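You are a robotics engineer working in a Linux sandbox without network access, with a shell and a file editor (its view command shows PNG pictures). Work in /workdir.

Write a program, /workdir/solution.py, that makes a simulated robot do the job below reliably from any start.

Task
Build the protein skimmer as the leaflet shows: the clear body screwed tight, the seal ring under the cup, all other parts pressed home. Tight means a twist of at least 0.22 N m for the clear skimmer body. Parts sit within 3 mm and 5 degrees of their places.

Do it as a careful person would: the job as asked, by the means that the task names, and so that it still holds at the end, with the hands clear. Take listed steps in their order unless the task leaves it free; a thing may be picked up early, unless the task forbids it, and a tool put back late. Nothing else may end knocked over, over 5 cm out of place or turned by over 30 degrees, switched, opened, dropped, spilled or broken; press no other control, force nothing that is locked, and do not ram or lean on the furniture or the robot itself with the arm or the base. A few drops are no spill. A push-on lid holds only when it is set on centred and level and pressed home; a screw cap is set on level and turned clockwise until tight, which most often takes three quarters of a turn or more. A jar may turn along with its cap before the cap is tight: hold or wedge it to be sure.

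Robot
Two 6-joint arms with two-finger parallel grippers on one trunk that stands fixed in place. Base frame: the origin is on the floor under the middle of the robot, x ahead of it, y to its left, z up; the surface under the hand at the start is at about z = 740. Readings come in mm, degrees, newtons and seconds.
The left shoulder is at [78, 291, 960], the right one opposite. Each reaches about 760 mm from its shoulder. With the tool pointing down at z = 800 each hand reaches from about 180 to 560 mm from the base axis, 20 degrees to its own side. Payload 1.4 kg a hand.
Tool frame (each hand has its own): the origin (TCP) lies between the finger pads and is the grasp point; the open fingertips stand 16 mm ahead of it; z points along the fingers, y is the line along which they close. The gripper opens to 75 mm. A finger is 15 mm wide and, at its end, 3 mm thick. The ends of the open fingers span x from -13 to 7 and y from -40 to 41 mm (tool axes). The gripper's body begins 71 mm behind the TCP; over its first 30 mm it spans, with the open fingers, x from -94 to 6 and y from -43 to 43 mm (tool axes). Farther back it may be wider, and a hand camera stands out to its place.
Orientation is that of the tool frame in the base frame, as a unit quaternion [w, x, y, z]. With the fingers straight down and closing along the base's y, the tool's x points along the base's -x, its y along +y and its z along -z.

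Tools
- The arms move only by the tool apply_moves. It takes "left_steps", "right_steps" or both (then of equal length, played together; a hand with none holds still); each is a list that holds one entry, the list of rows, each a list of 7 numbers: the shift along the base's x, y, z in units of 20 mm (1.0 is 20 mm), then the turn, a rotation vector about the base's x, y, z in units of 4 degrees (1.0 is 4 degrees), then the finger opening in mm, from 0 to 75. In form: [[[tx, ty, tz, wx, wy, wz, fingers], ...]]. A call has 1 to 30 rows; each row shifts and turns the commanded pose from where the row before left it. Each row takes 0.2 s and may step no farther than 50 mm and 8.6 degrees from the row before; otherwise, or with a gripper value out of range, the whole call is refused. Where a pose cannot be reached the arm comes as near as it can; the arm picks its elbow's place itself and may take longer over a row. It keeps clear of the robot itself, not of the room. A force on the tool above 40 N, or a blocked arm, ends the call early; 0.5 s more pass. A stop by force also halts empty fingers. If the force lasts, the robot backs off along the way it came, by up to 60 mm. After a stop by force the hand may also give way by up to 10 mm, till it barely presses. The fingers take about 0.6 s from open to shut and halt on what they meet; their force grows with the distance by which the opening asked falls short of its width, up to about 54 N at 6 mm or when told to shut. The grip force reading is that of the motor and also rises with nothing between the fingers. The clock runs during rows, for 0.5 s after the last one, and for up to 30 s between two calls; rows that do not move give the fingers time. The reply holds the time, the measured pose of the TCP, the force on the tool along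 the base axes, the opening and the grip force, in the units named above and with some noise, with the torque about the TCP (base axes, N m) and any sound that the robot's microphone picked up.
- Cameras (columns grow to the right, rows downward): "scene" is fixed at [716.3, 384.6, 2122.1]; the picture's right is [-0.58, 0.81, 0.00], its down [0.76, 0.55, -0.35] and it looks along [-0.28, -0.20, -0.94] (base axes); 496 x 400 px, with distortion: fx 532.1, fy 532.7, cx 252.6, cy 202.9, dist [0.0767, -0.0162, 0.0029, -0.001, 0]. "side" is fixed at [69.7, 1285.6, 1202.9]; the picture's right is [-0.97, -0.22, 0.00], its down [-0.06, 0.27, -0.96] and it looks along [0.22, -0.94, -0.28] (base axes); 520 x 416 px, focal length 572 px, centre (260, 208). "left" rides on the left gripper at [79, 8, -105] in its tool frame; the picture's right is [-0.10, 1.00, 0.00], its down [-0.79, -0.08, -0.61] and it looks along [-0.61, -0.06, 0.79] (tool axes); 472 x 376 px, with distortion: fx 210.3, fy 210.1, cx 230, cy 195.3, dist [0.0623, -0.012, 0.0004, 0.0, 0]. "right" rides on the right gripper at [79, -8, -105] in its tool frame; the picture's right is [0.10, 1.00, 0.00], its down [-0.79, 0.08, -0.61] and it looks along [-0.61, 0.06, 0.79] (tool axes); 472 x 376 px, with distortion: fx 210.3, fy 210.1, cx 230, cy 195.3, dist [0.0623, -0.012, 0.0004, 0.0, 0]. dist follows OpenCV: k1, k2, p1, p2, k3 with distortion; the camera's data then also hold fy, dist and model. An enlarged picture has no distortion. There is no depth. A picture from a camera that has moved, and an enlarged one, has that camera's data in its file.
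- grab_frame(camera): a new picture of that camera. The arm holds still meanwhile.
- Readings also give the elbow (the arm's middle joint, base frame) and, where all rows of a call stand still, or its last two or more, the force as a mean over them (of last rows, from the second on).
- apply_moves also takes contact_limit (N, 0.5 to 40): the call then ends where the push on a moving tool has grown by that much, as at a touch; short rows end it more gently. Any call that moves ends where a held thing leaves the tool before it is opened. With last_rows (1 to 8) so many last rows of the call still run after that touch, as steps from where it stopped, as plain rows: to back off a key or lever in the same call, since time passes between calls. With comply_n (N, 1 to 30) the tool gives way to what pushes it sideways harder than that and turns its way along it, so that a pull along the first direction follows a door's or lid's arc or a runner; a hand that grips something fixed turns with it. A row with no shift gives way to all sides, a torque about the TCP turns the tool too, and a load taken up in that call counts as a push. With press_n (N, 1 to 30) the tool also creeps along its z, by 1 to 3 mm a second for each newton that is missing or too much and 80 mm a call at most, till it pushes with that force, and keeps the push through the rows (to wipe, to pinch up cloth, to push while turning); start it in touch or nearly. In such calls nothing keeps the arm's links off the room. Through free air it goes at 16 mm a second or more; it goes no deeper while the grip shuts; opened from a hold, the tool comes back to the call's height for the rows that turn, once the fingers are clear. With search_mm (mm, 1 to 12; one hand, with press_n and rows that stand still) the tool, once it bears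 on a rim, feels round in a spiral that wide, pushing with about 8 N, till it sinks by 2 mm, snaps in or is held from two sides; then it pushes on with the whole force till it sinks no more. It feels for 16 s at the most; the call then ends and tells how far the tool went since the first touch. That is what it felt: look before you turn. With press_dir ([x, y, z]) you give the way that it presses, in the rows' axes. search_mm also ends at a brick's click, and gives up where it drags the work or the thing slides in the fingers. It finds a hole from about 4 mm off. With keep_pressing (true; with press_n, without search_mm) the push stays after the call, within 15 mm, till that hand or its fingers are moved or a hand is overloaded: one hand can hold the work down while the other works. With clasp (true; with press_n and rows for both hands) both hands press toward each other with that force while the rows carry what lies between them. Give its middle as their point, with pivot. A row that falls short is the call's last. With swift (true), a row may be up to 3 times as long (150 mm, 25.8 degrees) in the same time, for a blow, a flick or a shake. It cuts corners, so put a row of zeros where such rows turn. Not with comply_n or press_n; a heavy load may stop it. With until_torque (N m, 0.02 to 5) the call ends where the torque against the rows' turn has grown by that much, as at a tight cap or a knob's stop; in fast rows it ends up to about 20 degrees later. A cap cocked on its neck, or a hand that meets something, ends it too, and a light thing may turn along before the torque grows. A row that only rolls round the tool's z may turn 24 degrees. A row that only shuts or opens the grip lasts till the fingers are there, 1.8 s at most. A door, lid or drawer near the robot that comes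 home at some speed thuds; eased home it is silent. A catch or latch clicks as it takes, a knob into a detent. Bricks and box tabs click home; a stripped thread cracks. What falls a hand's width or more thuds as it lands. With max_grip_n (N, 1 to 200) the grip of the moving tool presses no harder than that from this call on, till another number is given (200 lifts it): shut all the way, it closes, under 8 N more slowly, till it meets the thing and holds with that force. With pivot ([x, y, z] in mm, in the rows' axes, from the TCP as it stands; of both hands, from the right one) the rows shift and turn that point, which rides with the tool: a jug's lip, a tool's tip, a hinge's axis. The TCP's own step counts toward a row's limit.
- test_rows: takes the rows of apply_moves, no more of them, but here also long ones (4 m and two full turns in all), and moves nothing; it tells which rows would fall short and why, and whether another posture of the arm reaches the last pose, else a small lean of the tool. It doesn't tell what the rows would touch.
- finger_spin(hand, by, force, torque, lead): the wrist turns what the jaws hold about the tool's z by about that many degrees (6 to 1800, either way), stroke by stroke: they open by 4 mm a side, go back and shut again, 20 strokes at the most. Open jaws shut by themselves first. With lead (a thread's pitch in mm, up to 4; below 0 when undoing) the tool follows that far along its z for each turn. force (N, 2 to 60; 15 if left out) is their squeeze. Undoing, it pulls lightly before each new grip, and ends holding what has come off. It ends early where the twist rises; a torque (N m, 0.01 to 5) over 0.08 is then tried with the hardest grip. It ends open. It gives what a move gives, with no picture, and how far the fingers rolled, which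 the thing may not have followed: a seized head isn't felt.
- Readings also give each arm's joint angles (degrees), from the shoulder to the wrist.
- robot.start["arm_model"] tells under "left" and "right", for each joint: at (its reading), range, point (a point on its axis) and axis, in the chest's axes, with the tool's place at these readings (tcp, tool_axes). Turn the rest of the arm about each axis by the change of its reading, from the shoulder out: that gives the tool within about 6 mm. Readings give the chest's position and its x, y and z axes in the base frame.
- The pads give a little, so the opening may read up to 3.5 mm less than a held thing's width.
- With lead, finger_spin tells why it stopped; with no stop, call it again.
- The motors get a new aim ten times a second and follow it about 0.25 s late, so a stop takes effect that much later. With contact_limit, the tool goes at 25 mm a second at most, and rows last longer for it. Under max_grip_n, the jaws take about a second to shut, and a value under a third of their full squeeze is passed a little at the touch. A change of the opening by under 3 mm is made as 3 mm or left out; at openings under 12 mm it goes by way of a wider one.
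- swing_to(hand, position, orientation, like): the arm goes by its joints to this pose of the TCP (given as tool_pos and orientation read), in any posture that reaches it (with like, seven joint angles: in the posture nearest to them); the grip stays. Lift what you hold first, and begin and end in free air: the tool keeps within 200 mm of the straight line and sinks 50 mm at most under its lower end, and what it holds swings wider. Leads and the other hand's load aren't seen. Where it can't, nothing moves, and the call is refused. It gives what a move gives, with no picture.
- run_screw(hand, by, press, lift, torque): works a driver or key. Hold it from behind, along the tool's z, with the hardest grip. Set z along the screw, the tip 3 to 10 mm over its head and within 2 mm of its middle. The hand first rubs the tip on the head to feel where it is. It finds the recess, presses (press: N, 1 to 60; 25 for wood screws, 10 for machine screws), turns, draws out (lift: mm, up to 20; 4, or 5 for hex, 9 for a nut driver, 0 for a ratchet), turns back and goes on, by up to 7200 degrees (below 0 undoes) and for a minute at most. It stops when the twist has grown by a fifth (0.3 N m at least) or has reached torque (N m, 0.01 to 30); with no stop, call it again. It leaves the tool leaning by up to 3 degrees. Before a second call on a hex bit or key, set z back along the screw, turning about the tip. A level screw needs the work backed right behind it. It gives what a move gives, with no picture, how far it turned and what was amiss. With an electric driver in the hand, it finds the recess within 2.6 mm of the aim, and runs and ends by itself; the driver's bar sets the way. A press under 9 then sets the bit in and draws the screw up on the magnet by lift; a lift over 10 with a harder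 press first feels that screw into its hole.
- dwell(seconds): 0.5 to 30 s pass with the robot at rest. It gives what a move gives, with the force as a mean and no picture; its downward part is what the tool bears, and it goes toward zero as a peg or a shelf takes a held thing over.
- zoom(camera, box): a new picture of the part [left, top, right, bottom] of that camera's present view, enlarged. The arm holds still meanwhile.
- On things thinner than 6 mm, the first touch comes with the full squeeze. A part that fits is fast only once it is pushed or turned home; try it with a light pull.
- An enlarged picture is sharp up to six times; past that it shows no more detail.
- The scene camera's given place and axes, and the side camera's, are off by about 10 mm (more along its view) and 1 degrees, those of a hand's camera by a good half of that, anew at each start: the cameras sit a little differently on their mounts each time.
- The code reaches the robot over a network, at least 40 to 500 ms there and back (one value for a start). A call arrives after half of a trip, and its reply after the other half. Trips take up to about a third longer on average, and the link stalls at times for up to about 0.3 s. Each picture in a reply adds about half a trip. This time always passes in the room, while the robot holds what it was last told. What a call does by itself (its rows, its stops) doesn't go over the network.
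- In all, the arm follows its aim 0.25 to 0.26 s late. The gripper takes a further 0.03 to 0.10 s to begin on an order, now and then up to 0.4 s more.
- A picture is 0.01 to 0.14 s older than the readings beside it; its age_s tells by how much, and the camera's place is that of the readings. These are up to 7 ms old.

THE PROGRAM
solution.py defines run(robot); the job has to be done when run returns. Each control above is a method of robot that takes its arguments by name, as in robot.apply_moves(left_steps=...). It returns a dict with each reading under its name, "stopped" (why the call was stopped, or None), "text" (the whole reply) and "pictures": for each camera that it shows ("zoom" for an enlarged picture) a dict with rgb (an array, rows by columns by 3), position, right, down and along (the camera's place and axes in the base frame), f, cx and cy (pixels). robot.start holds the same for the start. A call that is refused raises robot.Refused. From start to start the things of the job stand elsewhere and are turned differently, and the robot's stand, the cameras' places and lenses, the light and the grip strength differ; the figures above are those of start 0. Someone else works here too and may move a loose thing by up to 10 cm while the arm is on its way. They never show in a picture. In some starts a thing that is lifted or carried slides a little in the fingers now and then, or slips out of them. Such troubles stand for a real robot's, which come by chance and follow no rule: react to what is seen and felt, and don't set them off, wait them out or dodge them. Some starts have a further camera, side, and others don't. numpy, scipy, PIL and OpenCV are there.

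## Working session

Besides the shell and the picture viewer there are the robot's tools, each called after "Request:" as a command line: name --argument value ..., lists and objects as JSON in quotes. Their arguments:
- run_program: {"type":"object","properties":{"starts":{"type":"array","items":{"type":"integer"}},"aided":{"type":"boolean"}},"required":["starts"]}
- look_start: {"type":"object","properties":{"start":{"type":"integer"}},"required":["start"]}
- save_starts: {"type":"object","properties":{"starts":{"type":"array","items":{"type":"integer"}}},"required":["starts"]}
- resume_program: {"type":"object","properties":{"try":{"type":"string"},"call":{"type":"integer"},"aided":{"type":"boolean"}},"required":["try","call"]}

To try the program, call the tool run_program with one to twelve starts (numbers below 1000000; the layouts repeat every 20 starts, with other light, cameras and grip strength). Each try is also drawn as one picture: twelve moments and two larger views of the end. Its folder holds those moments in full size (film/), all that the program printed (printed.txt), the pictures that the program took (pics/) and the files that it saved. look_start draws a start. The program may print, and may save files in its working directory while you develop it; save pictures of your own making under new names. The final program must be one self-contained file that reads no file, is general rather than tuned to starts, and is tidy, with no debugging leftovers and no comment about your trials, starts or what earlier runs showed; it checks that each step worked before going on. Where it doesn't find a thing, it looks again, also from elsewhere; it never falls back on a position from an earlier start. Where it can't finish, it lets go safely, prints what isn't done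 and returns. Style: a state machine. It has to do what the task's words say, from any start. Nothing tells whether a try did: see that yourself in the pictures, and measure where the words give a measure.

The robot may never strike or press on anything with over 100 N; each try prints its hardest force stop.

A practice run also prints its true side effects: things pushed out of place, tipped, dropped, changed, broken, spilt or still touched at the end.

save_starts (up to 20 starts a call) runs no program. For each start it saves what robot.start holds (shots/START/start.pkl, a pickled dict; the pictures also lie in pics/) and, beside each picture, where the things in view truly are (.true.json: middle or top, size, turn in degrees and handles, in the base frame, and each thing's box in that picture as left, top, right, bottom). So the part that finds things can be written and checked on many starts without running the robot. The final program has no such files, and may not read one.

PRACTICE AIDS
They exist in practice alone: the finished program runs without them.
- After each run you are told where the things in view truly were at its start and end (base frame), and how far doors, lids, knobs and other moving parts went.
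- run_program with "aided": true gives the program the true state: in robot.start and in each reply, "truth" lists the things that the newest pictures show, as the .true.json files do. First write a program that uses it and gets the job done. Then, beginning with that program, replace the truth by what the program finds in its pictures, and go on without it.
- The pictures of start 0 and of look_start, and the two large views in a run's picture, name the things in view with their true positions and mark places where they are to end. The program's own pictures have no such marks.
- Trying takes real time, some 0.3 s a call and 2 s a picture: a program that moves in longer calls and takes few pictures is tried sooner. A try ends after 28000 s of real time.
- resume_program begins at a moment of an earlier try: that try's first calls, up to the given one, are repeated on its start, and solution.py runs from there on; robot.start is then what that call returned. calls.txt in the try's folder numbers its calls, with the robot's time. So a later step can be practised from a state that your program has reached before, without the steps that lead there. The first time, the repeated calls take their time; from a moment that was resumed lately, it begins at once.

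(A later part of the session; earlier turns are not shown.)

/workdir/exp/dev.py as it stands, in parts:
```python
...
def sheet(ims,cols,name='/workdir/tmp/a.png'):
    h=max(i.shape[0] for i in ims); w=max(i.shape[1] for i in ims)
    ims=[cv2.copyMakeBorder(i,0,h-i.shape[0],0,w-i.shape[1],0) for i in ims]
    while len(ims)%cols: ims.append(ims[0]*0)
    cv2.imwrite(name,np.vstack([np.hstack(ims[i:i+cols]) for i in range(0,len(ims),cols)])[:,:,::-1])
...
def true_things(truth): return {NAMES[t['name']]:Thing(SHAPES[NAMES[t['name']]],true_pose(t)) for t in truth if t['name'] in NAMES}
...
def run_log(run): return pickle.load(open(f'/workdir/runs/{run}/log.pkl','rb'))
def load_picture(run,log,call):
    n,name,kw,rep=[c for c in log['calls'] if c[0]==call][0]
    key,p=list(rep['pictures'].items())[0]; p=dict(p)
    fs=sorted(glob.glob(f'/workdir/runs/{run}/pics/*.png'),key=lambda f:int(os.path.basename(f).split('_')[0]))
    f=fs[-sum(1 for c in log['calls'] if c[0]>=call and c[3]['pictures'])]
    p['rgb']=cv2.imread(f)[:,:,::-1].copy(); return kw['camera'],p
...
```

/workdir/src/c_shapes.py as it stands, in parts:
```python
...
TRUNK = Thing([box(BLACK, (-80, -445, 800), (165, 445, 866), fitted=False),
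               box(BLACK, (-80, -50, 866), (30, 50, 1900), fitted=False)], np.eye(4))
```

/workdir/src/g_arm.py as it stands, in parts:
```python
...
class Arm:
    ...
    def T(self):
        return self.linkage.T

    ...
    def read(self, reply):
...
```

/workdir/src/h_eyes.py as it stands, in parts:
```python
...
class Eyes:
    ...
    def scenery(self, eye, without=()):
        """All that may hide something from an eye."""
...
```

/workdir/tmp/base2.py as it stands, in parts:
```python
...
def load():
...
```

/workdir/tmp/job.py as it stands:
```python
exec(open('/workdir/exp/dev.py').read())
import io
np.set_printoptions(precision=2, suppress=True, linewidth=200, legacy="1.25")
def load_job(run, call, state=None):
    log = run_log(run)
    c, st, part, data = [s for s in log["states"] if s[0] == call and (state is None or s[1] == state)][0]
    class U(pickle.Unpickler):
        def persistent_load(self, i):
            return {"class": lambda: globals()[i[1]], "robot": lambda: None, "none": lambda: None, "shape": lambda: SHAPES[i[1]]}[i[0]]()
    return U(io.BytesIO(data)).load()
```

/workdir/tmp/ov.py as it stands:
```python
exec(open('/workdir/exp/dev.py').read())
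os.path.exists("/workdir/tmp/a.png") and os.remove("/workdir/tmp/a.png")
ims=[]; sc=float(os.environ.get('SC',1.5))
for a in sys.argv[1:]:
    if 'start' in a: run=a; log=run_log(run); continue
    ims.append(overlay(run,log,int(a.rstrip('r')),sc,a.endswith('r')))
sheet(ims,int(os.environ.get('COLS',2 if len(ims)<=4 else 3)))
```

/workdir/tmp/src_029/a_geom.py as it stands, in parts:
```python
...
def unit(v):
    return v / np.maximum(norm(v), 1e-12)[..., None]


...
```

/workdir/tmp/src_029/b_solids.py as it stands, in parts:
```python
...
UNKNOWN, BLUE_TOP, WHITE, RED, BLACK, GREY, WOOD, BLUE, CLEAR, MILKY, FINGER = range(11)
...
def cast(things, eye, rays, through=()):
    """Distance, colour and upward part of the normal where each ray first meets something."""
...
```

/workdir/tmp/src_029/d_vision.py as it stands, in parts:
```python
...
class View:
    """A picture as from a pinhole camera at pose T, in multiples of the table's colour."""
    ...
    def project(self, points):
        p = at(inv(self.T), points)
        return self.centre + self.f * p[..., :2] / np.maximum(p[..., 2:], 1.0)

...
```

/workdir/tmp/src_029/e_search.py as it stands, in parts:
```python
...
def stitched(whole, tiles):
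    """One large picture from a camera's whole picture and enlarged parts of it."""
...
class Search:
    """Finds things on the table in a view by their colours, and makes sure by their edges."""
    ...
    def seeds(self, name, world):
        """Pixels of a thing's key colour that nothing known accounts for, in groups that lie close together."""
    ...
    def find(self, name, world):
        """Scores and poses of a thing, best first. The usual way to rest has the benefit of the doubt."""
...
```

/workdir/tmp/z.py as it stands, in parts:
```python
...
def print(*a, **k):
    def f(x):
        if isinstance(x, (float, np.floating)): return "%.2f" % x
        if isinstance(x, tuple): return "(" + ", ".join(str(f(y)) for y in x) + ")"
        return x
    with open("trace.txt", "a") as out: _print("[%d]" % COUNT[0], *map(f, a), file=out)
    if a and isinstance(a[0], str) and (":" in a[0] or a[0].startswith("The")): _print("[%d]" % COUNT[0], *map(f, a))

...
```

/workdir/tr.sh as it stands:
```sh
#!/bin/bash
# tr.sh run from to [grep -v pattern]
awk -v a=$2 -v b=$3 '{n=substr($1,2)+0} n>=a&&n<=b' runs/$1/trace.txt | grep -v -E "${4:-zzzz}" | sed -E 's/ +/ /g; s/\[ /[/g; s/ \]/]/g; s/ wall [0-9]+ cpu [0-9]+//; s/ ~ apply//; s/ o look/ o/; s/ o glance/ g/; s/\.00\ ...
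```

View /workdir/runs/036_start28/film.png

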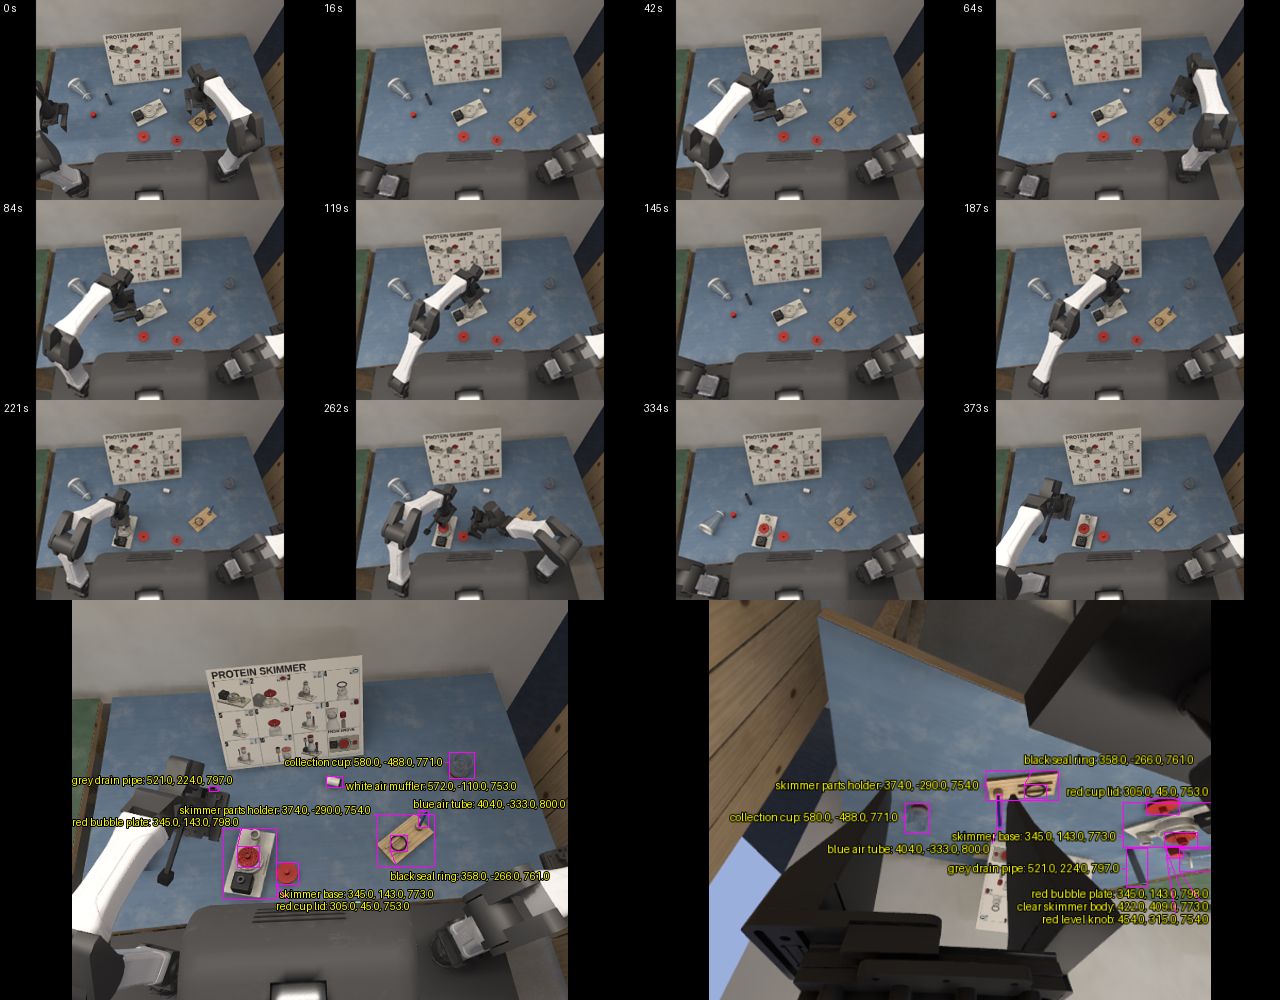

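```bash
cd /workdir && ./tr.sh 036_start28 0 100 "\] [lr] [0-9]+ \[| ~ "; echo; ./tr.sh 036_start27 0 60 "\] [lr] [0-9]+ \[| ~ "
```

```text
[0] == survey base left 
[15] o scene leaflet 1/3/333/5.1
[16] o scene base 0.87/2/916/0.5
[17] o scene holder 0.92/1/326/4.1
[18] o scene ring!missing 0.04/0/280/0.7
[19] o scene tube!missing 0.09/11/97/10.1
[20] o scene body 0.81/0/215/0.7
[21] o scene muffler 0.90/0/106/0.9
[22] o scene lid 0.96/0/141/1.2
[23] o scene plate 1/0/157/1.5
[24] o scene knob 0.79/0/100/2.8
[25] o scene cup 0.95/1/218/2.1
[26] o scene pipe 0.81/0/144/1.0
[26] truth [444, 5, 773] 0 -67 [740, 806] base [444, 5, 773] -67 0
[26] == calibrate base left 
[27] o left fingers 0.97/1/192/3.1
[28] o left fingers 0.96/0/194/0.0
[30] g left *base 0.88/0/250/3.3; base 0.97/0/71/2.1; pipe 1/0/33/1.3; body 0.86/0/15/0.8; holder 0.72/0/65/0.4; lid 1/0/40/0.7; plate 0.95/0/45/0.3; cup 0.61/0/31/0.5; knob 0.92/0/20/0.2
[32] g left base 0.92/0/225/3.3; holder 0.92/0/66/0.5; lid 1/0/39/0.9; plate 1/0/43/0.6; muffler 0.88/0/38/0.2; cup 0.66/0/20/0.9
[34] g left base 0.50/0/34/3.1; pipe 0.92/0/43/0.3; body 0.93/0/38/0.9; knob 0.99/0/34/0.4; 
[36] g left base 0.90/1/236/2.6; pipe 0.97/0/39/0.8; body 0.83/0/51/1.0; holder 0.77/0/55/0.7; lid 1/0/45/0.8; plate 0.74/0/19/0.2; knob 0.94/0/34/0.0; muffler 0.93/0/41/0.2; cup 0.79/0/30/0.0
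[38] o right fingers 1/2/187/5.5
[39] o right fingers 0.99/0/195/0.0
[41] g right *base 0.84/1/391/24.9; holder 0.93/0/95/2.4; base 0.73/0/156/1.1; pipe 0.90/0/30/0.6; body 0.79/0/26/0.5; plate 0.98/0/53/0.5; lid 0.94/0/41/0.4; cup 0.65/0/33/1.6; muffler 1/0/44/0.5; kn
[43] g right base 0.87/1/257/4.1; plate 0.96/0/55/1.2; lid 0.90/0/41/0.2; muffler 0.98/0/46/0.8; knob 1/0/28/0.6
[45] g right holder 0.92/0/88/1.3; base 0.55/0/56/1.4; cup 0.60/1/34/2.4; muffler 0.96/1/47/1.1; 
[47] g right holder 0.88/0/38/1.7; base 0.75/0/234/1.6; pipe 0.68/0/33/0.2; body 0.81/0/25/0.6; lid 0.96/0/43/0.6; cup 0.49/0/21/0.4; muffler 0.99/0/46/0.4; knob 1/0/28/0.4
[48] truth [444, 5, 773] 0 -67 [740, 806] base [444, 5, 773] -67 0
[48] == explore base left 
[49] g side *base 0.87/2/460/24.5; base 0.86/0/163/0.9; body 0.84/0/66/3.2; holder 0.89/0/57/0.4; pipe 0.91/0/35/1.0; lid 0.97/0/43/0.5; plate 0.88/0/30/0.1; muffler 0.80/0/52/0.2; knob 0.90/0/27/0.7
[56] o side ring!missing 0.16/1/210/1.6
[57] o side tube!missing 0.09/2/78/2.8
[59] g left base 0.95/0/67/1.4; pipe 1/0/33/0.8; holder 0.78/0/62/0.5; lid 0.98/0/40/0.6; plate 0.95/0/46/0.4; cup 0.69/0/31/0.6; knob 0.91/0/16/0.3
[61] o left ring!missing 0.08/12/248/5.7
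[62] o left tube!missing 0.02/0/38/0.1
[63] o left tube 0.52/2/78/2.1
[65] g left base 0.92/0/218/1.1; holder 0.94/0/66/0.3; lid 1/0/39/0.6; tube!missing 0.09/0/38/0.1; plate 1/0/44/0.5; muffler 0.86/0/38/0.2; cup 0.66/0/16/0.3
[67] o left ring!missing 0.12/15/266/6.5
[69] g left base 0.54/0/33/1.3; pipe 0.93/0/43/0.2; body 0.89/0/41/0.6; knob 0.99/0/34/0.2; 
[71] o left 
[73] g left base 0.89/0/236/1.7; pipe 0.97/0/39/0.6; body 0.83/0/51/0.7; holder 0.70/0/56/0.5; lid 1/0/44/0.6; tube 0.78/1/38/1.9; plate 0.75/0/19/0.2; knob 0.97/0/34/0.2; muffler 0.73/0/42/0.2; cup 0
[75] o left ring!missing 0.12/14/264/5.8
[76] o left ring 0.52/1/38/5.6
[77] truth [444, 5, 773] 0 -67 [740, 806] base [444, 5, 773] -67 0
[77] == choose base left 
[77] == reach base left 
[79] g left base 0.87/2/338/4.0; holder 0.88/0/85/0.7; tube!missing 0.23/0/31/0.3; plate 0.90/0/64/0.2; muffler 0.91/0/16/0.3; 
[80] o scene tube!missing 0/0/110/0.0
[80] reach: the tube is not where it was
[80] truth [444, 5, 773] 0 -67 [740, 806] base [444, 5, 773] -67 0
[80] == recover base left 
[82] truth [444, 5, 773] 0 -67 [740, 806] base [444, 5, 773] -67 0
[82] == survey base left 
[84] o scene leaflet 1/2/333/3.9
[85] o scene base 0.88/0/916/1.0
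[86] o scene holder 0.92/0/329/2.4
[87] o scene ring!missing 0.25/1/230/3.7
[88] o scene tube!missing 0/0/110/0.0
[89] o scene body 0.80/0/216/1.0
[90] o scene muffler 0.91/0/106/0.8
[91] o scene lid 0.96/0/141/1.7
[92] o scene plate 1/0/157/2.1
[93] o scene knob 0.84/0/100/2.5
[94] o scene cup 0.94/0/215/1.3
[95] o scene pipe 0.81/0/144/1.1

[0] == survey base left 
[15] o scene leaflet 0.99/0/365/5.3
[16] o scene base 0.78/1/872/3.3
[17] o scene holder 0.90/1/320/5.3
[18] o scene ring!missing 0.04/0/269/1.2
[19] o scene tube!missing 0.13/1/90/2.4
[20] o scene body 0.89/0/367/3.3
[21] o scene muffler 0.93/1/118/1.6
[22] o scene knob 0.92/0/104/2.9
[23] o scene cup 0.93/0/206/2.5
[24] o scene pipe 0.77/0/137/2.0
[24] truth [538, -93, 773] 0 78 [740, 806] base [538, -93, 773] 78 0
[24] == calibrate base left 
[25] o left fingers 0.98/3/187/7.8
[26] o left fingers 0.98/0/184/0.1
[28] g left *base 0.88/2/218/38.5; base 0.73/0/15/1.1; body 0.93/0/102/3.4; pipe 0.81/0/22/0.5; holder 0.78/0/61/0.4; knob 1/0/29/0.2; muffler 0.91/0/54/0.9
[30] g left body 0.89/0/44/3.7; base 0.78/0/115/1.9; holder 0.81/0/61/0.4; cup 0.62/0/23/1.0; knob 1/0/32/0.2; muffler 0.88/0/56/0.1
[32] g left body 0.89/0/111/1.6; pipe 0.96/0/37/0.9; 
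[34] g left base 0.75/1/186/4.4; body 0.89/0/112/0.7; pipe 1/0/15/0.1; holder 0.90/0/63/0.3; knob 0.99/0/31/0.3; muffler 0.86/0/53/0.2
[36] o right fingers 1/7/186/16.9
[37] o right fingers 0.99/1/191/0.3
[39] g right *base 0.85/0/326/6.7; base 0.83/0/202/3.1; holder 0.91/0/76/1.5; body 0.81/0/15/0.8; cup 0.81/0/44/0.7; muffler 0.90/0/50/0.1; knob 0.99/0/34/0.3
[41] g right base 0.88/1/273/5.0; body 0.94/0/19/0.7; knob 0.94/0/33/0.2
[43] g right holder 0.93/0/88/2.6; base 0.71/0/200/1.3; cup 0.79/1/53/2.1; muffler 0.90/0/41/0.1; knob 0.96/0/34/0.6
[45] g right base 0.88/1/236/3.3; holder 0.80/0/86/0.2; body 0.72/0/52/1.0; pipe 1/0/14/0.1; muffler 0.79/0/51/0.4; knob 0.98/0/34/0.2
[46] truth [538, -93, 773] 0 78 [740, 806] base [538, -93, 773] 78 0
[46] == explore base left 
[47] g side *base 0.72/1/452/15.3; base 0.82/0/237/3.2; body 0.94/0/130/2.2; pipe 0.93/0/52/0.8; holder 0.45/0/62/0.1; muffler!missing 0.03/0/49/0.0; knob 0.85/0/30/0.5
[53] o side ring!missing 0.02/0/150/0.5
[54] o side tube!missing 0/0/74/0.0
[55] o side lid!missing 0.32/3/329/10.5
[56] o side lid!missing 0.30/1/418/0.6
[57] o side plate 0.92/1/393/1.2
[59] g left body 0.91/0/103/0.7; pipe 0.82/0/24/0.3; holder 0.87/0/60/1.3; plate 1/1/45/1.2; knob 1/0/29/0.5; muffler 0.92/0/54/0.3
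```

```bash
cd /workdir && SC=1 COLS=3 python3 tmp/ov.py 036_start28 17 18 19 036_start27 17 18 19; cp tmp/a.png tmp/b.png; ls runs/036_start27/pics | head -20; python3 - <<'E'
import cv2
a=cv2.imread('/workdir/runs/036_start27/pics/000_scene.png'); print(None if a is None else a.shape)
E
```

```text
000_left.json
000_left.png
000_right.json
000_right.png
000_scene.json
000_scene.png
000_side.json
000_side.png
006_zoom.json
006_zoom.png
007_zoom.json
007_zoom.png
008_zoom.json
008_zoom.png
009_zoom.json
009_zoom.png
010_zoom.json
010_zoom.png
011_zoom.json
011_zoom.png
(400, 496, 3)
```

View /workdir/tmp/b.png

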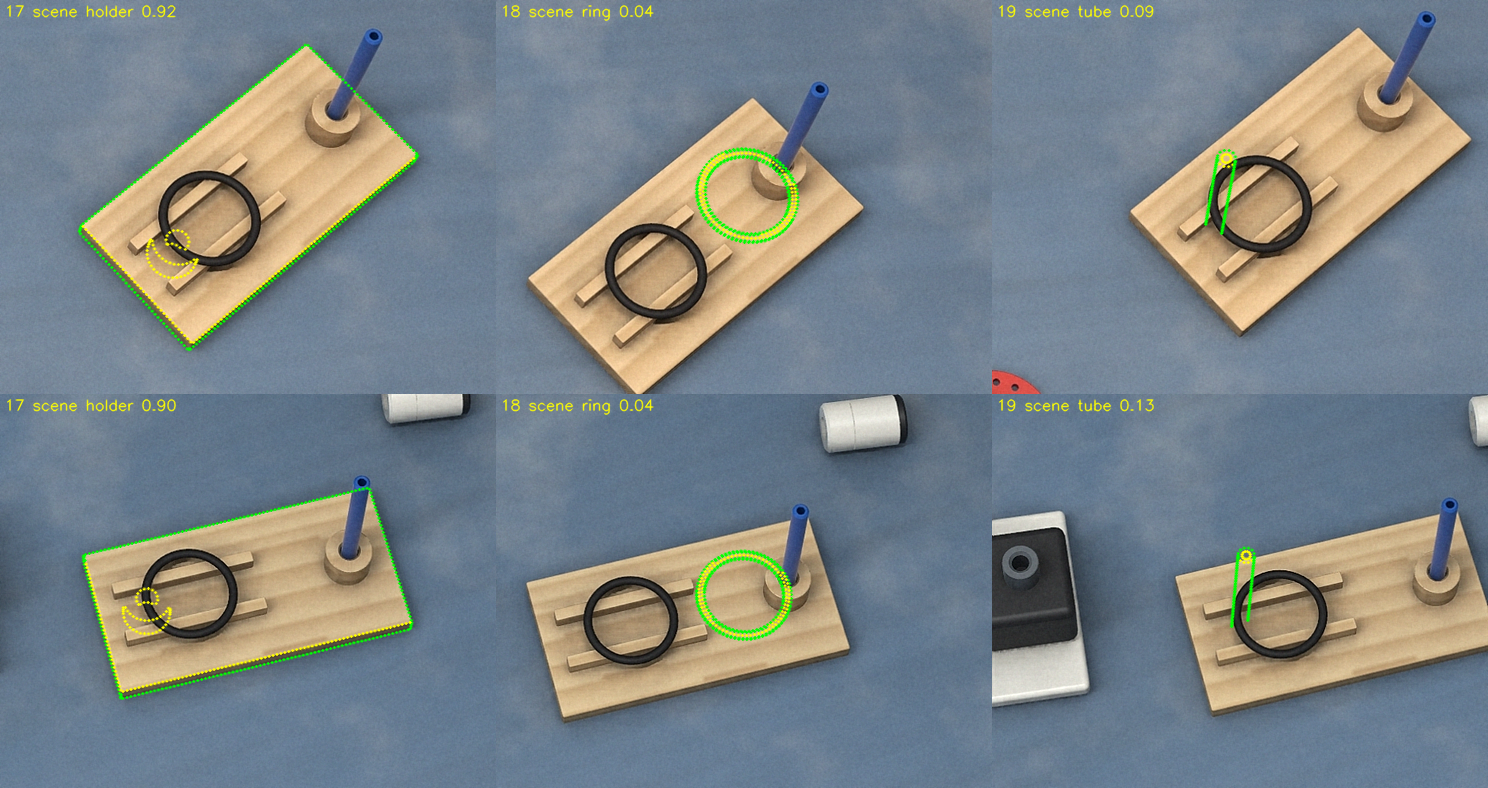

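View /workdir/runs/036_start27/film.png

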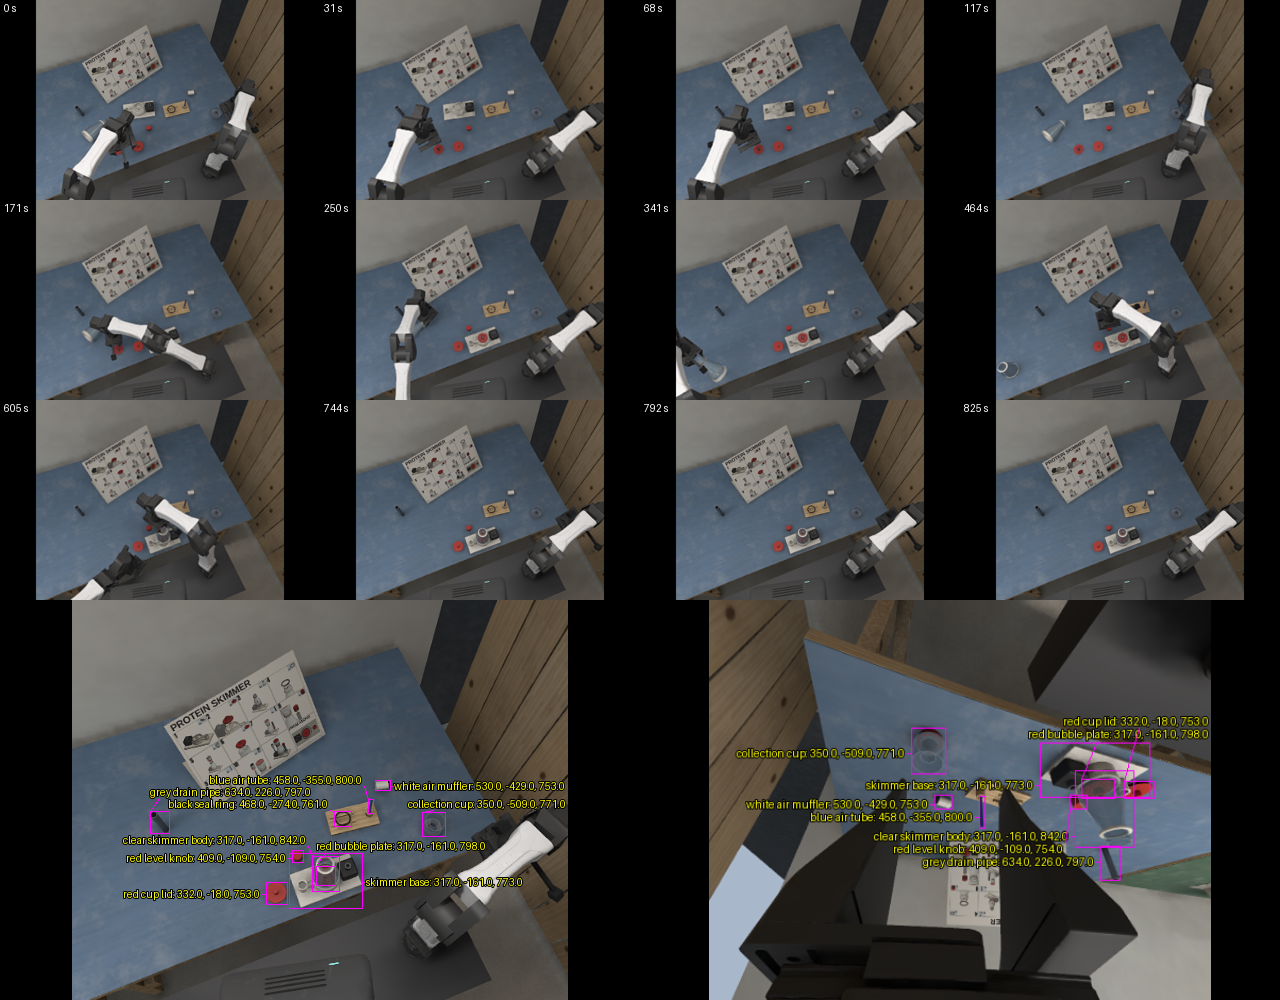

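```bash
cd /workdir && cat > tmp/ovw.py <<'E'
exec(open('/workdir/tmp/job.py').read())
def overview(run,first=None,log=None):
    """the stitched view of the first (or a later) survey"""
    log=log or run_log(run)
    calls=[c for c in log['calls'] if c[1]=='grab_frame' and c[2]['camera']=='scene' and (first is None or c[0]>=first)]
    end=calls[0][0]; seen={s['call'] for s in log['sights']}
    tiles=[]; k=end-1
    while True:
        c=[c for c in log['calls'] if c[0]==k][0]
        if c[1]!='zoom' or k in seen: break
        tiles.append(load_picture(run,log,k)[1]); k-=1
    return View(stitched(load_picture(run,log,end)[1],tiles[::-1]))
def truth_at(log,call):
    tr={}
    for c in log['calls']:
        if c[0]>call: break
        for t in c[3].get('truth') or []: tr[t['name']]=t
    return true_things(tr.values())
E
cat > tmp/e.py <<'E'
exec(open('/workdir/tmp/ovw.py').read())
run='036_start27'; log=run_log(run); v=overview(run,log=log); S=Search(v)
TH=truth_at(log,24)
print(v.table, v.size, v.f)
for n in ('lid','plate','knob'):
    g=S.seeds(n,[]); print(n,[len(x) for x in g])
    print([(round(a,2),T[:3,3].round(),round(T[2,2],1)) for a,T in S.find(n,[])][:5], TH[n].origin)
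px=v.project(np.array([TH[n].origin for n in ('lid','plate','knob')])); a=(px.min(0)-70).astype(int); b=(px.max(0)+70).astype(int)
crop=lambda im:cv2.resize(im[a[1]:b[1],a[0]:b[0]],None,fx=2,fy=2)
g=lambda m:np.repeat((m*255).astype(np.uint8)[...,None],3,2)
full=v.rgb.copy(); cv2.polylines(full,[S.top],True,(255,255,0),2)
sheet([cv2.resize(full,None,fx=.45,fy=.45),crop(v.rgb),crop(g(S.maps[RED]))],3)
E
OMP_NUM_THREADS=1 python3 tmp/e.py
```

```text
[ 82.  99. 116.] [1411. 1138.] 1432.9
lid [91, 72, 10, 310, 7, 46, 59, 59, 348, 3, 78, 10, 49, 3, 12, 10, 4, 18, 3]
[(0.93, array([315., -15., 740.]), 1.0), (0.71, array([313., -15., 766.]), -1.0), (0.62, array([329.,  90., 765.]), -0.8), (0.38, array([336.,  92., 766.]), -1.0), (0.28, array([338.,  93., 740.]), 1.0)] [332. -18. 740.]
plate [91, 72, 10, 310, 7, 46, 59, 59, 348, 3, 78, 10, 49, 3, 12, 10, 4, 18, 3]
[(0.94, array([338.,  92., 740.]), 1.0), (0.68, array([334.,  91., 760.]), -1.0), (0.61, array([332.,  90., 761.]), -0.8), (0.61, array([332.,  90., 761.]), -0.8), (0.58, array([331.,  91., 761.]), -0.8)] [358.  89. 740.]
knob [91, 72, 10, 310, 7, 46, 59, 59, 348, 3, 78, 10, 49, 3, 12, 10, 4, 18, 3]
[(0.68, array([ 393., -104.,  740.]), 1.0), (0.53, array([ 393., -104.,  767.]), -1.0), (0.37, array([ 380., -101.,  754.]), -0.0), (0.36, array([ 379., -104.,  754.]), -0.0), (0.35, array([ 406., -105.,  754.]), 0.0)] [ 409. -109.  740.]
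```

View /workdir/tmp/a.png

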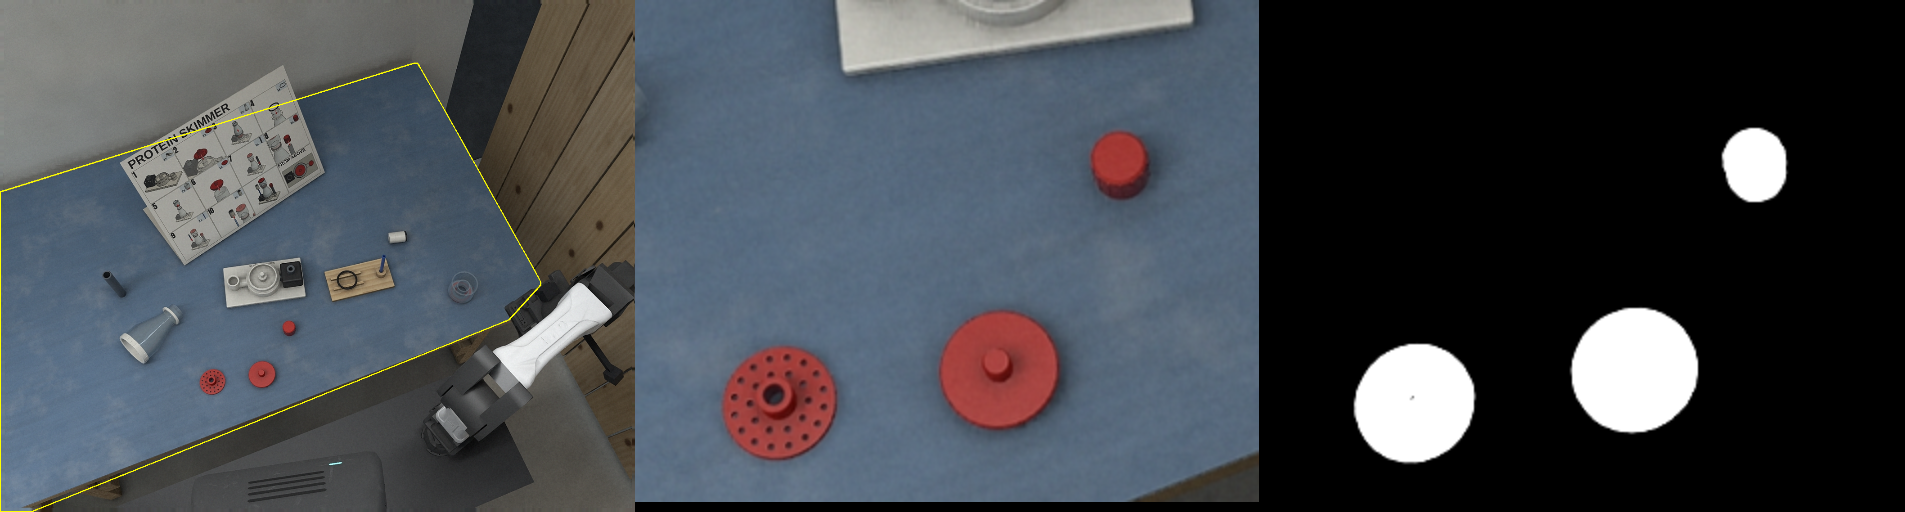

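```bash
cd /workdir && cat > tmp/e.py <<'E'
exec(open('/workdir/tmp/ovw.py').read())
run='036_start27'; log=run_log(run); v=overview(run,log=log)
print(v.origin)
for d in sorted(glob.glob('runs/03[036]_start*')):
    j=json.load(open(d+'/pics/000_scene.json')); print(d[5:],np.round(j['position']), end='; ')
job=load_job(run,24,'calibrate')
TH=truth_at(log,24)
for n in ('lid','plate'):
    for t in job.eyes.scenery(v.origin):
        r=cast([t],v.origin,unit(TH[n].origin-v.origin)[None])
        if r[1][0]>BLUE_TOP: print(n,getattr(t,'name',t is TRUNK),r)
E
OMP_NUM_THREADS=1 python3 tmp/e.py; grep -n "TRUNK" src/*.py
```

```text
[ -46.3  -28.5 2147.5]
030_start10 [ 812. -227. 2184.]; 030_start4 [  64.  -28. 1848.]; 030_start6 [ 148.  -71. 1830.]; 030_start7 [  19. -427. 2150.]; 030_start8 [ 431.  -38. 1940.]; 030_start9 [ 534.  -66. 1841.]; 033_start1 [ 202. -218. 1867.]; 033_start11 [ 320. -184. 1819.]; 033_start12 [ 154. -149. 1830.]; 033_start13 [ 128.  -84. 1850.]; 033_start14 [ 107.   71. 2176.]; 033_start15 [ 226. -202. 1873.]; 033_start16 [ 653. -191. 2269.]; 033_start17 [ 774.   54. 1818.]; 033_start18 [ -10. -280. 2074.]; 033_start19 [ 256.  351. 1872.]; 033_start3 [ 112. -116. 1870.]; 033_start5 [ 701.  105. 2104.]; 036_start20 [ 662.   87. 1817.]; 036_start21 [  18. -334. 2165.]; 036_start22 [ 471.  210. 2143.]; 036_start23 [  76.   36. 1864.]; 036_start24 [ 186. -400. 2215.]; 036_start25 [ 457.  225. 2142.]; 036_start26 [ 450.   84. 1856.]; 036_start27 [ -46.  -28. 2148.]; 036_start28 [ -48.  -17. 1860.]; 036_start29 [  19.  301. 2134.]; 036_start30 [  41.   46. 1916.]; 036_start31 [   2.  236. 2098.]; lid True (array([256.29]), array([4]), array([1.]))
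plate True (array([258.34]), array([4]), array([1.]))
src/c_shapes.py:108:TRUNK = Thing([box(BLACK, (-80, -445, 800), (165, 445, 866), fitted=False),
src/h_eyes.py:56:        things = [part for part in self.parts.values() if part.known] + [TRUNK]
src/i_plan.py:92:        return [TRUNK] + [part for part in self.parts.values()
```

```bash
cd /workdir && ./tr.sh 036_start26 440 525 "o scene"
```

```text
[440] o left knob 0.74/2/171/1.5
[441] l 8 [363.9 396.8 769.3] F [-0.2 0.1 0.5] M [0.02 0.03 -0.01] w 44.90 0.10 
[441] == close_in knob left [327.78 -113.93 89.87]
[442] l 8 [364.4 393.3 766.1] F [-1 0.6 1.3] M [-0.03 0.02 -0.03] w 44.90 0.20 
[443] o left knob 0.85/0/167/0.2
[443] truth [361, 395, 754] 90 0 [734, 774] base [345, 33, 773] 20 0
[443] == grasp knob left [327.84 -113.93 89.89]
[444] l 2 [364.6 392.1 765.2] F [-0.5 -0.8 0.7] M [-0.01 -0.03 -0.01] w 26.90 54.20 
[445] l 8 [362.2 389.4 802.6] F [2.2 2.4 -3] M [0.04 -0.02 -0.05] w 26.90 54.10 
[446] o left fingers 0.91/0/93/0.3; knob 0.90/0/41/0.4
[446] truth [358, 392, 791] 89 1 [771, 811] base [345, 33, 773] 20 0
[446] == set_down knob left [325.01 -76.24 91.31]
[447] l 22 [358.2 391.9 784.5] F [0.2 0.9 3.1] M [-0.06 0.06 -0.02] w 26.90 54.20 
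[448] o left fingers 0.91/0/93/0.1; knob 0.76/0/31/0.5
[449] g left knob 0.80/0/39/0.4; 
[450] l 8 [358.2 394.1 755.7] F [-0.7 -0.8 -1.2] M [0.03 0.01 0.08] w 26.90 54.20 
[451] l 8 [355.6 391.3 758.3] F [2.1 -1.2 -0.2] M [0.04 0.06 0.07] w 26.90 53.60 
[452] l 7 [353 392.1 746.7] F [-0.1 -1 2.7] M [-0.03 0.06 0.01] w 26.90 54.50 
[453] l 2 [353 392.3 746.1] F [-0.6 0.2 2.1] M [0 0.05 -0.01] w 44.90 0 
[454] l 8 [324.9 370.8 775] F [1.4 1.7 -2] M [-0.05 -0.08 -0.05] w 44.90 0 
[455] o left knob 0.69/0/192/0.9
[455] truth [355, 396, 753] 180 -91 [740, 767] base [345, 33, 773] 20 0
[455] == choose knob left [343.71 -127.92 0.26]
[455] == reach knob left [343.71 -127.92 0.26]
[456] l 10 [346.7 389.4 845.1] F [-3.1 -2.2 0.3] M [0.06 -0.03 0.01] w 44.90 0.10 
[457] g left knob 0.97/0/45/1.0; 
[458] o left knob 0.72/1/244/1.9
[459] l 1 [349.7 389.4 806.8] F [1.1 0.1 0.9] M [-0.04 0.04 -0.01] w 44.90 0 
[460] o left knob 0.81/2/239/1.2
[461] l 8 [352 390.9 788.3] F [0.5 0.3 0.9] M [-0.04 0 0] w 44.90 0.20 
[462] l 8 [350.9 391.4 787.2] F [0.2 0 0.8] M [0.01 0.02 -0.03] w 44.90 0 
[463] o left knob 0.81/1/235/0.8
[464] l 8 [353.1 391.7 765.3] F [-0.6 0.9 -0.1] M [-0.05 0.04 0.01] w 44.90 0 
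[464] == close_in knob left [343.27 -127.86 0.33]
[465] l 8 [351.5 391 760.1] F [-3 0.5 2.1] M [-0.07 0.03 -0.06] w 44.90 0.10 
[466] l 8 [353.9 391.9 761.7] F [-2.9 0.7 1.1] M [-0.05 0.03 -0.03] w 44.90 0 
[467] o left knob 0.84/1/218/0.8
[467] truth [355, 396, 753] 180 -91 [740, 767] base [345, 33, 773] 20 0
[467] == grasp knob left [343.03 -127.85 0.34]
[468] l 2 [355.6 393 761.7] F [-1.5 -1 1] M [0 0 -0.01] w 26.90 54.60 
[469] l 8 [351.4 391.9 798.6] F [-0.3 -0.7 -1.7] M [0 -0.02 -0.01] w 26.90 53.50 
[470] o left fingers 0.94/0/93/0.1; knob 0.82/0/43/0.5
[470] truth [351, 395, 790] 179 -90 [776, 804] base [345, 33, 773] 20 0
[470] == line_up knob left [343.24 -91.09 1.15]
[471] l 15 [412.4 66.2 924.6] F [-5.2 3.9 -1.5] M [-0.07 -0.02 -0.06] w 26.90 53.90 
[472] o left fingers 0.93/0/93/0.1; knob 0.86/0/44/0.6
[473] o left base 0.90/1/95/1.6
[474] r 16 [374.1 -79.7 975.3] F [0.2 -1.3 2.3] M [-0.07 0.04 0.04] w 74.80 0.10 
[475] g right base 0.62/1/79/3.0; body 0.73/0/31/0.1; pipe 0.73/0/40/0.3; cup 0.79/1/51/0.7; lid 0.89/0/37/0.5; ring 0.96/0/28/0.0; knob 1/0/14/0.5
[476] o left base 0.79/0/93/0.2; pipe 0.73/0/112/0.5; knob 0.75/0/121/0.4
[477] o right base 0.89/0/60/0.4; pipe 0.91/0/85/0.6; knob 0.82/1/35/0.5
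[478] l 8 [414.2 64.7 910.5] F [0.2 -0.1 1.2] M [0.04 0.03 -0.06] w 26.90 53.90  m [4.14 20.21 0.56]
[479] l 8 [411.2 65.1 910.1] F [0.6 0.6 1] M [0.03 0.02 -0.03] w 26.90 53.80  m [1.33 19.69 0.04]
[480] l 8 [409.7 64.9 909.3] F [2 0.6 1.6] M [0 0.03 -0.07] w 26.90 54.20  m [1.03 18.8 0.4]
[481] o left base 0.93/2/15/1.1; pipe 0.66/1/78/0.8; knob 0.84/1/176/0.7
[482] o right pipe 0.89/0/106/0.7; knob 0.61/1/95/1.1
[483] l 8 [410.1 64.6 906.8] F [2.5 -1.2 2.6] M [-0.05 0.05 0] w 26.90 54.20  m [1.61 16.77 0.31]
[484] l 8 [410.9 63.7 909.6] F [0.7 -0.6 1.4] M [0.02 0.04 -0.05] w 26.90 54.20  m [0.48 19.64 0.01]
[485] o left base 1/0/15/0.4; pipe 0.63/0/79/0.6; knob 0.85/0/176/0.3
[486] o right pipe 0.89/0/113/0.4; knob 0.57/1/93/0.5
[486] truth [409, 57, 899] 180 -119 [886, 913] base [345, 33, 773] 20 0
[486] == press knob left [0.72 19.68 0.09]
[487] l 14 [411.1 63 906.3] F [3.1 -1.5 9.5] M [-0.01 0.07 0.01] w 26.90 53.50  m [0.9 16.57 0.64]
[487] truth [409, 56, 897] 179 -119 [883, 911] base [345, 33, 773] 20 0
[487] == feel knob left [0.9 16.57 0.64]
[488] l 1 [407.8 65.2 907.4] F [-6 5 -2] M [0.02 -0.02 0.01] w 26.90 53.60  m [3.55 17.38 0.59]
[489] l 3 [409.2 62.9 906.8] F [-4.6 3.8 12] M [-0.09 -0.1 -0.03] w 26.90 53.90  m [2.03 16.4 2.01]
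[490] ~ swing l 0 [408.2 64.3 907.9] F [-2.2 2.2 -0.8] M [-0.04 -0.06 0.02] w 26.90 53.60  m [3.36 17.47 2.23]
[490] feel: the knob does not go in
[490] truth [405, 58, 897] 178 -119 [883, 911] base [345, 33, 773] 20 0
[490] == recover knob left [3.36 17.47 2.23]
[491] l 7 [404.9 65.6 947.3] F [-2.6 3.3 -2] M [-0.04 0.03 -0.01] w 26.90 53.80 
[491] truth [402, 59, 936] 178 -119 [922, 950] base [345, 33, 773] 20 0
[491] == survey knob left [7.05 56.77 2.82]
[492] l 26 [150 518 1018.6] F [1.6 0.5 0.8] M [0.06 0.03 0.01] w 26.90 53.40 
[493] r 16 [152 -520.2 1016.1] F [0.8 -1.5 0.3] M [0.06 -0.09 -0.07] w 74.80 0 
[494] o scene leaflet 0.98/2/188/5.3
[495] o scene base 0.93/1/295/2.6
[496] o scene holder 0.89/9/292/9.0
[497] o scene tube 1/0/24/0.3
[498] o scene muffler 0.90/0/127/1.1
[498] truth [141, 531, 1010] 167 -118 [993, 1027] base [345, 33, 773] 20 0
[498] == explore knob left [543.51 130.72 12.08]
[498] truth [141, 531, 1010] 167 -118 [993, 1027] base [345, 33, 773] 20 0
[498] == choose knob left [543.51 130.72 12.08]
[498] truth [141, 531, 1010] 167 -118 [993, 1027] base [345, 33, 773] 20 0
[498] == line_up knob left [543.51 130.72 12.08]
[499] l 26 [405.5 63 924.6] F [-6.3 5.2 -1.8] M [-0.02 0.04 -0.05] w 26.90 53.80 
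[500] o left fingers 0.87/0/83/0.1; knob 0.77/0/14/0.4
[501] o left 
[502] r 20 [536.5 -49.3 969.3] F [-3.4 -0.6 -1] M [-0.12 0 0] w 74.80 0.10 
[503] g right base 0.59/1/53/2.9; body 0.77/1/38/1.3; pipe 0.91/0/39/0.5; cup 0.74/0/46/0.5; lid 0.98/0/36/0.0; ring 0.58/0/25/0.2; 
[504] o left knob 0.79/0/47/0.4
[505] o right base 0.79/0/71/0.2; pipe 0.88/0/79/0.5; knob 0.79/1/29/2.4
[506] l 8 [408.4 64.4 906.8] F [2.8 -2.4 2.9] M [-0.01 0.05 -0.04] w 26.90 53.80  m [1.88 17.33 0.15]
[507] l 8 [409.1 65.1 908.4] F [1.6 -1.2 0.6] M [0.01 0.07 -0.02] w 26.90 53.40  m [1.44 18.94 0.23]
[508] l 8 [408.8 64.3 907.2] F [-2.9 2.7 -1.2] M [-0.02 0.02 -0.03] w 26.90 54.20  m [1.47 17.73 0.18]
[509] o left 
[510] o right pipe 0.76/4/100/1.1; knob 0.79/2/79/2.5
[511] l 8 [411.9 63.2 915.1] F [-0.5 -0.3 0.4] M [-0.01 0.06 0.01] w 26.90 53.70  m [1.1 24.85 0.56]
[512] l 8 [410.6 63.4 912] F [-0.8 1.2 -0.2] M [0 -0.02 -0.02] w 26.90 54.10  m [0.6 21.57 0.2]
[513] o left 
[514] o right pipe 0.85/10/130/0.8; knob 0.89/1/75/1.1
[515] l 8 [413 62.5 911.2] F [-0.9 0.9 0.2] M [0 0.04 0] w 26.90 53.80  m [1.53 20.76 0.26]
[516] l 8 [411.7 63.5 907.8] F [2 0 0.9] M [0 -0.01 -0.02] w 26.90 53.50  m [0.71 17.33 0.06]
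[517] o left 
[518] o right pipe 0.72/0/84/0.3; knob 0.62/0/75/0.5
[518] truth [410, 56, 898] 180 -89 [884, 911] base [345, 33, 773] 20 0
[518] == press knob left [0.91 17.13 0.07]
[519] l 12 [411.8 62.7 906.2] F [4.5 -2 10.4] M [0.01 0.09 0.01] w 26.90 54.30  m [0.67 15.79 0.95]
[519] truth [411, 56, 897] 179 -89 [883, 911] base [345, 33, 773] 20 0
[519] == feel knob left [0.67 15.79 0.95]
[520] l 1 [409.3 65.4 907.4] F [-1.1 1.4 -1.6] M [-0.05 0.01 -0.01] w 26.90 53.90  m [3.69 16.61 0.66]
[521] l 3 [411.6 66.8 906.1] F [-7.9 2.4 10.6] M [0.04 -0.14 0.07] w 26.90 54.20  m [4 15.4 1.55]
[522] ~ swing l 0 [410.7 66.2 907.2] F [0.2 -0.2 1.3] M [0.02 0.01 -0.02] w 26.90 53.90  m [3.49 16.48 1.81]
[522] feel: the knob does not go in
[522] truth [408, 58, 897] 178 -90 [883, 911] base [345, 33, 773] 20 0
[522] == recover knob left [3.49 16.48 1.81]
[523] l 7 [408.3 66.6 945] F [-4.6 3.3 -1.8] M [-0.04 -0.05 -0.03] w 26.90 54.30 
[523] truth [406, 60, 935] 178 -90 [921, 949] base [345, 33, 773] 20 0
[523] == survey knob left [4.97 54.24 1.99]
[524] l 25 [147.3 522.2 1021.7] F [1.5 0.6 0.6] M [0.07 0.05 0.04] w 26.90 53.80 
[525] r 20 [155.7 -522.1 1020.3] F [0.3 -2.7 2.5] M [0.03 -0.08 0.04] w 74.80 0.10 
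```

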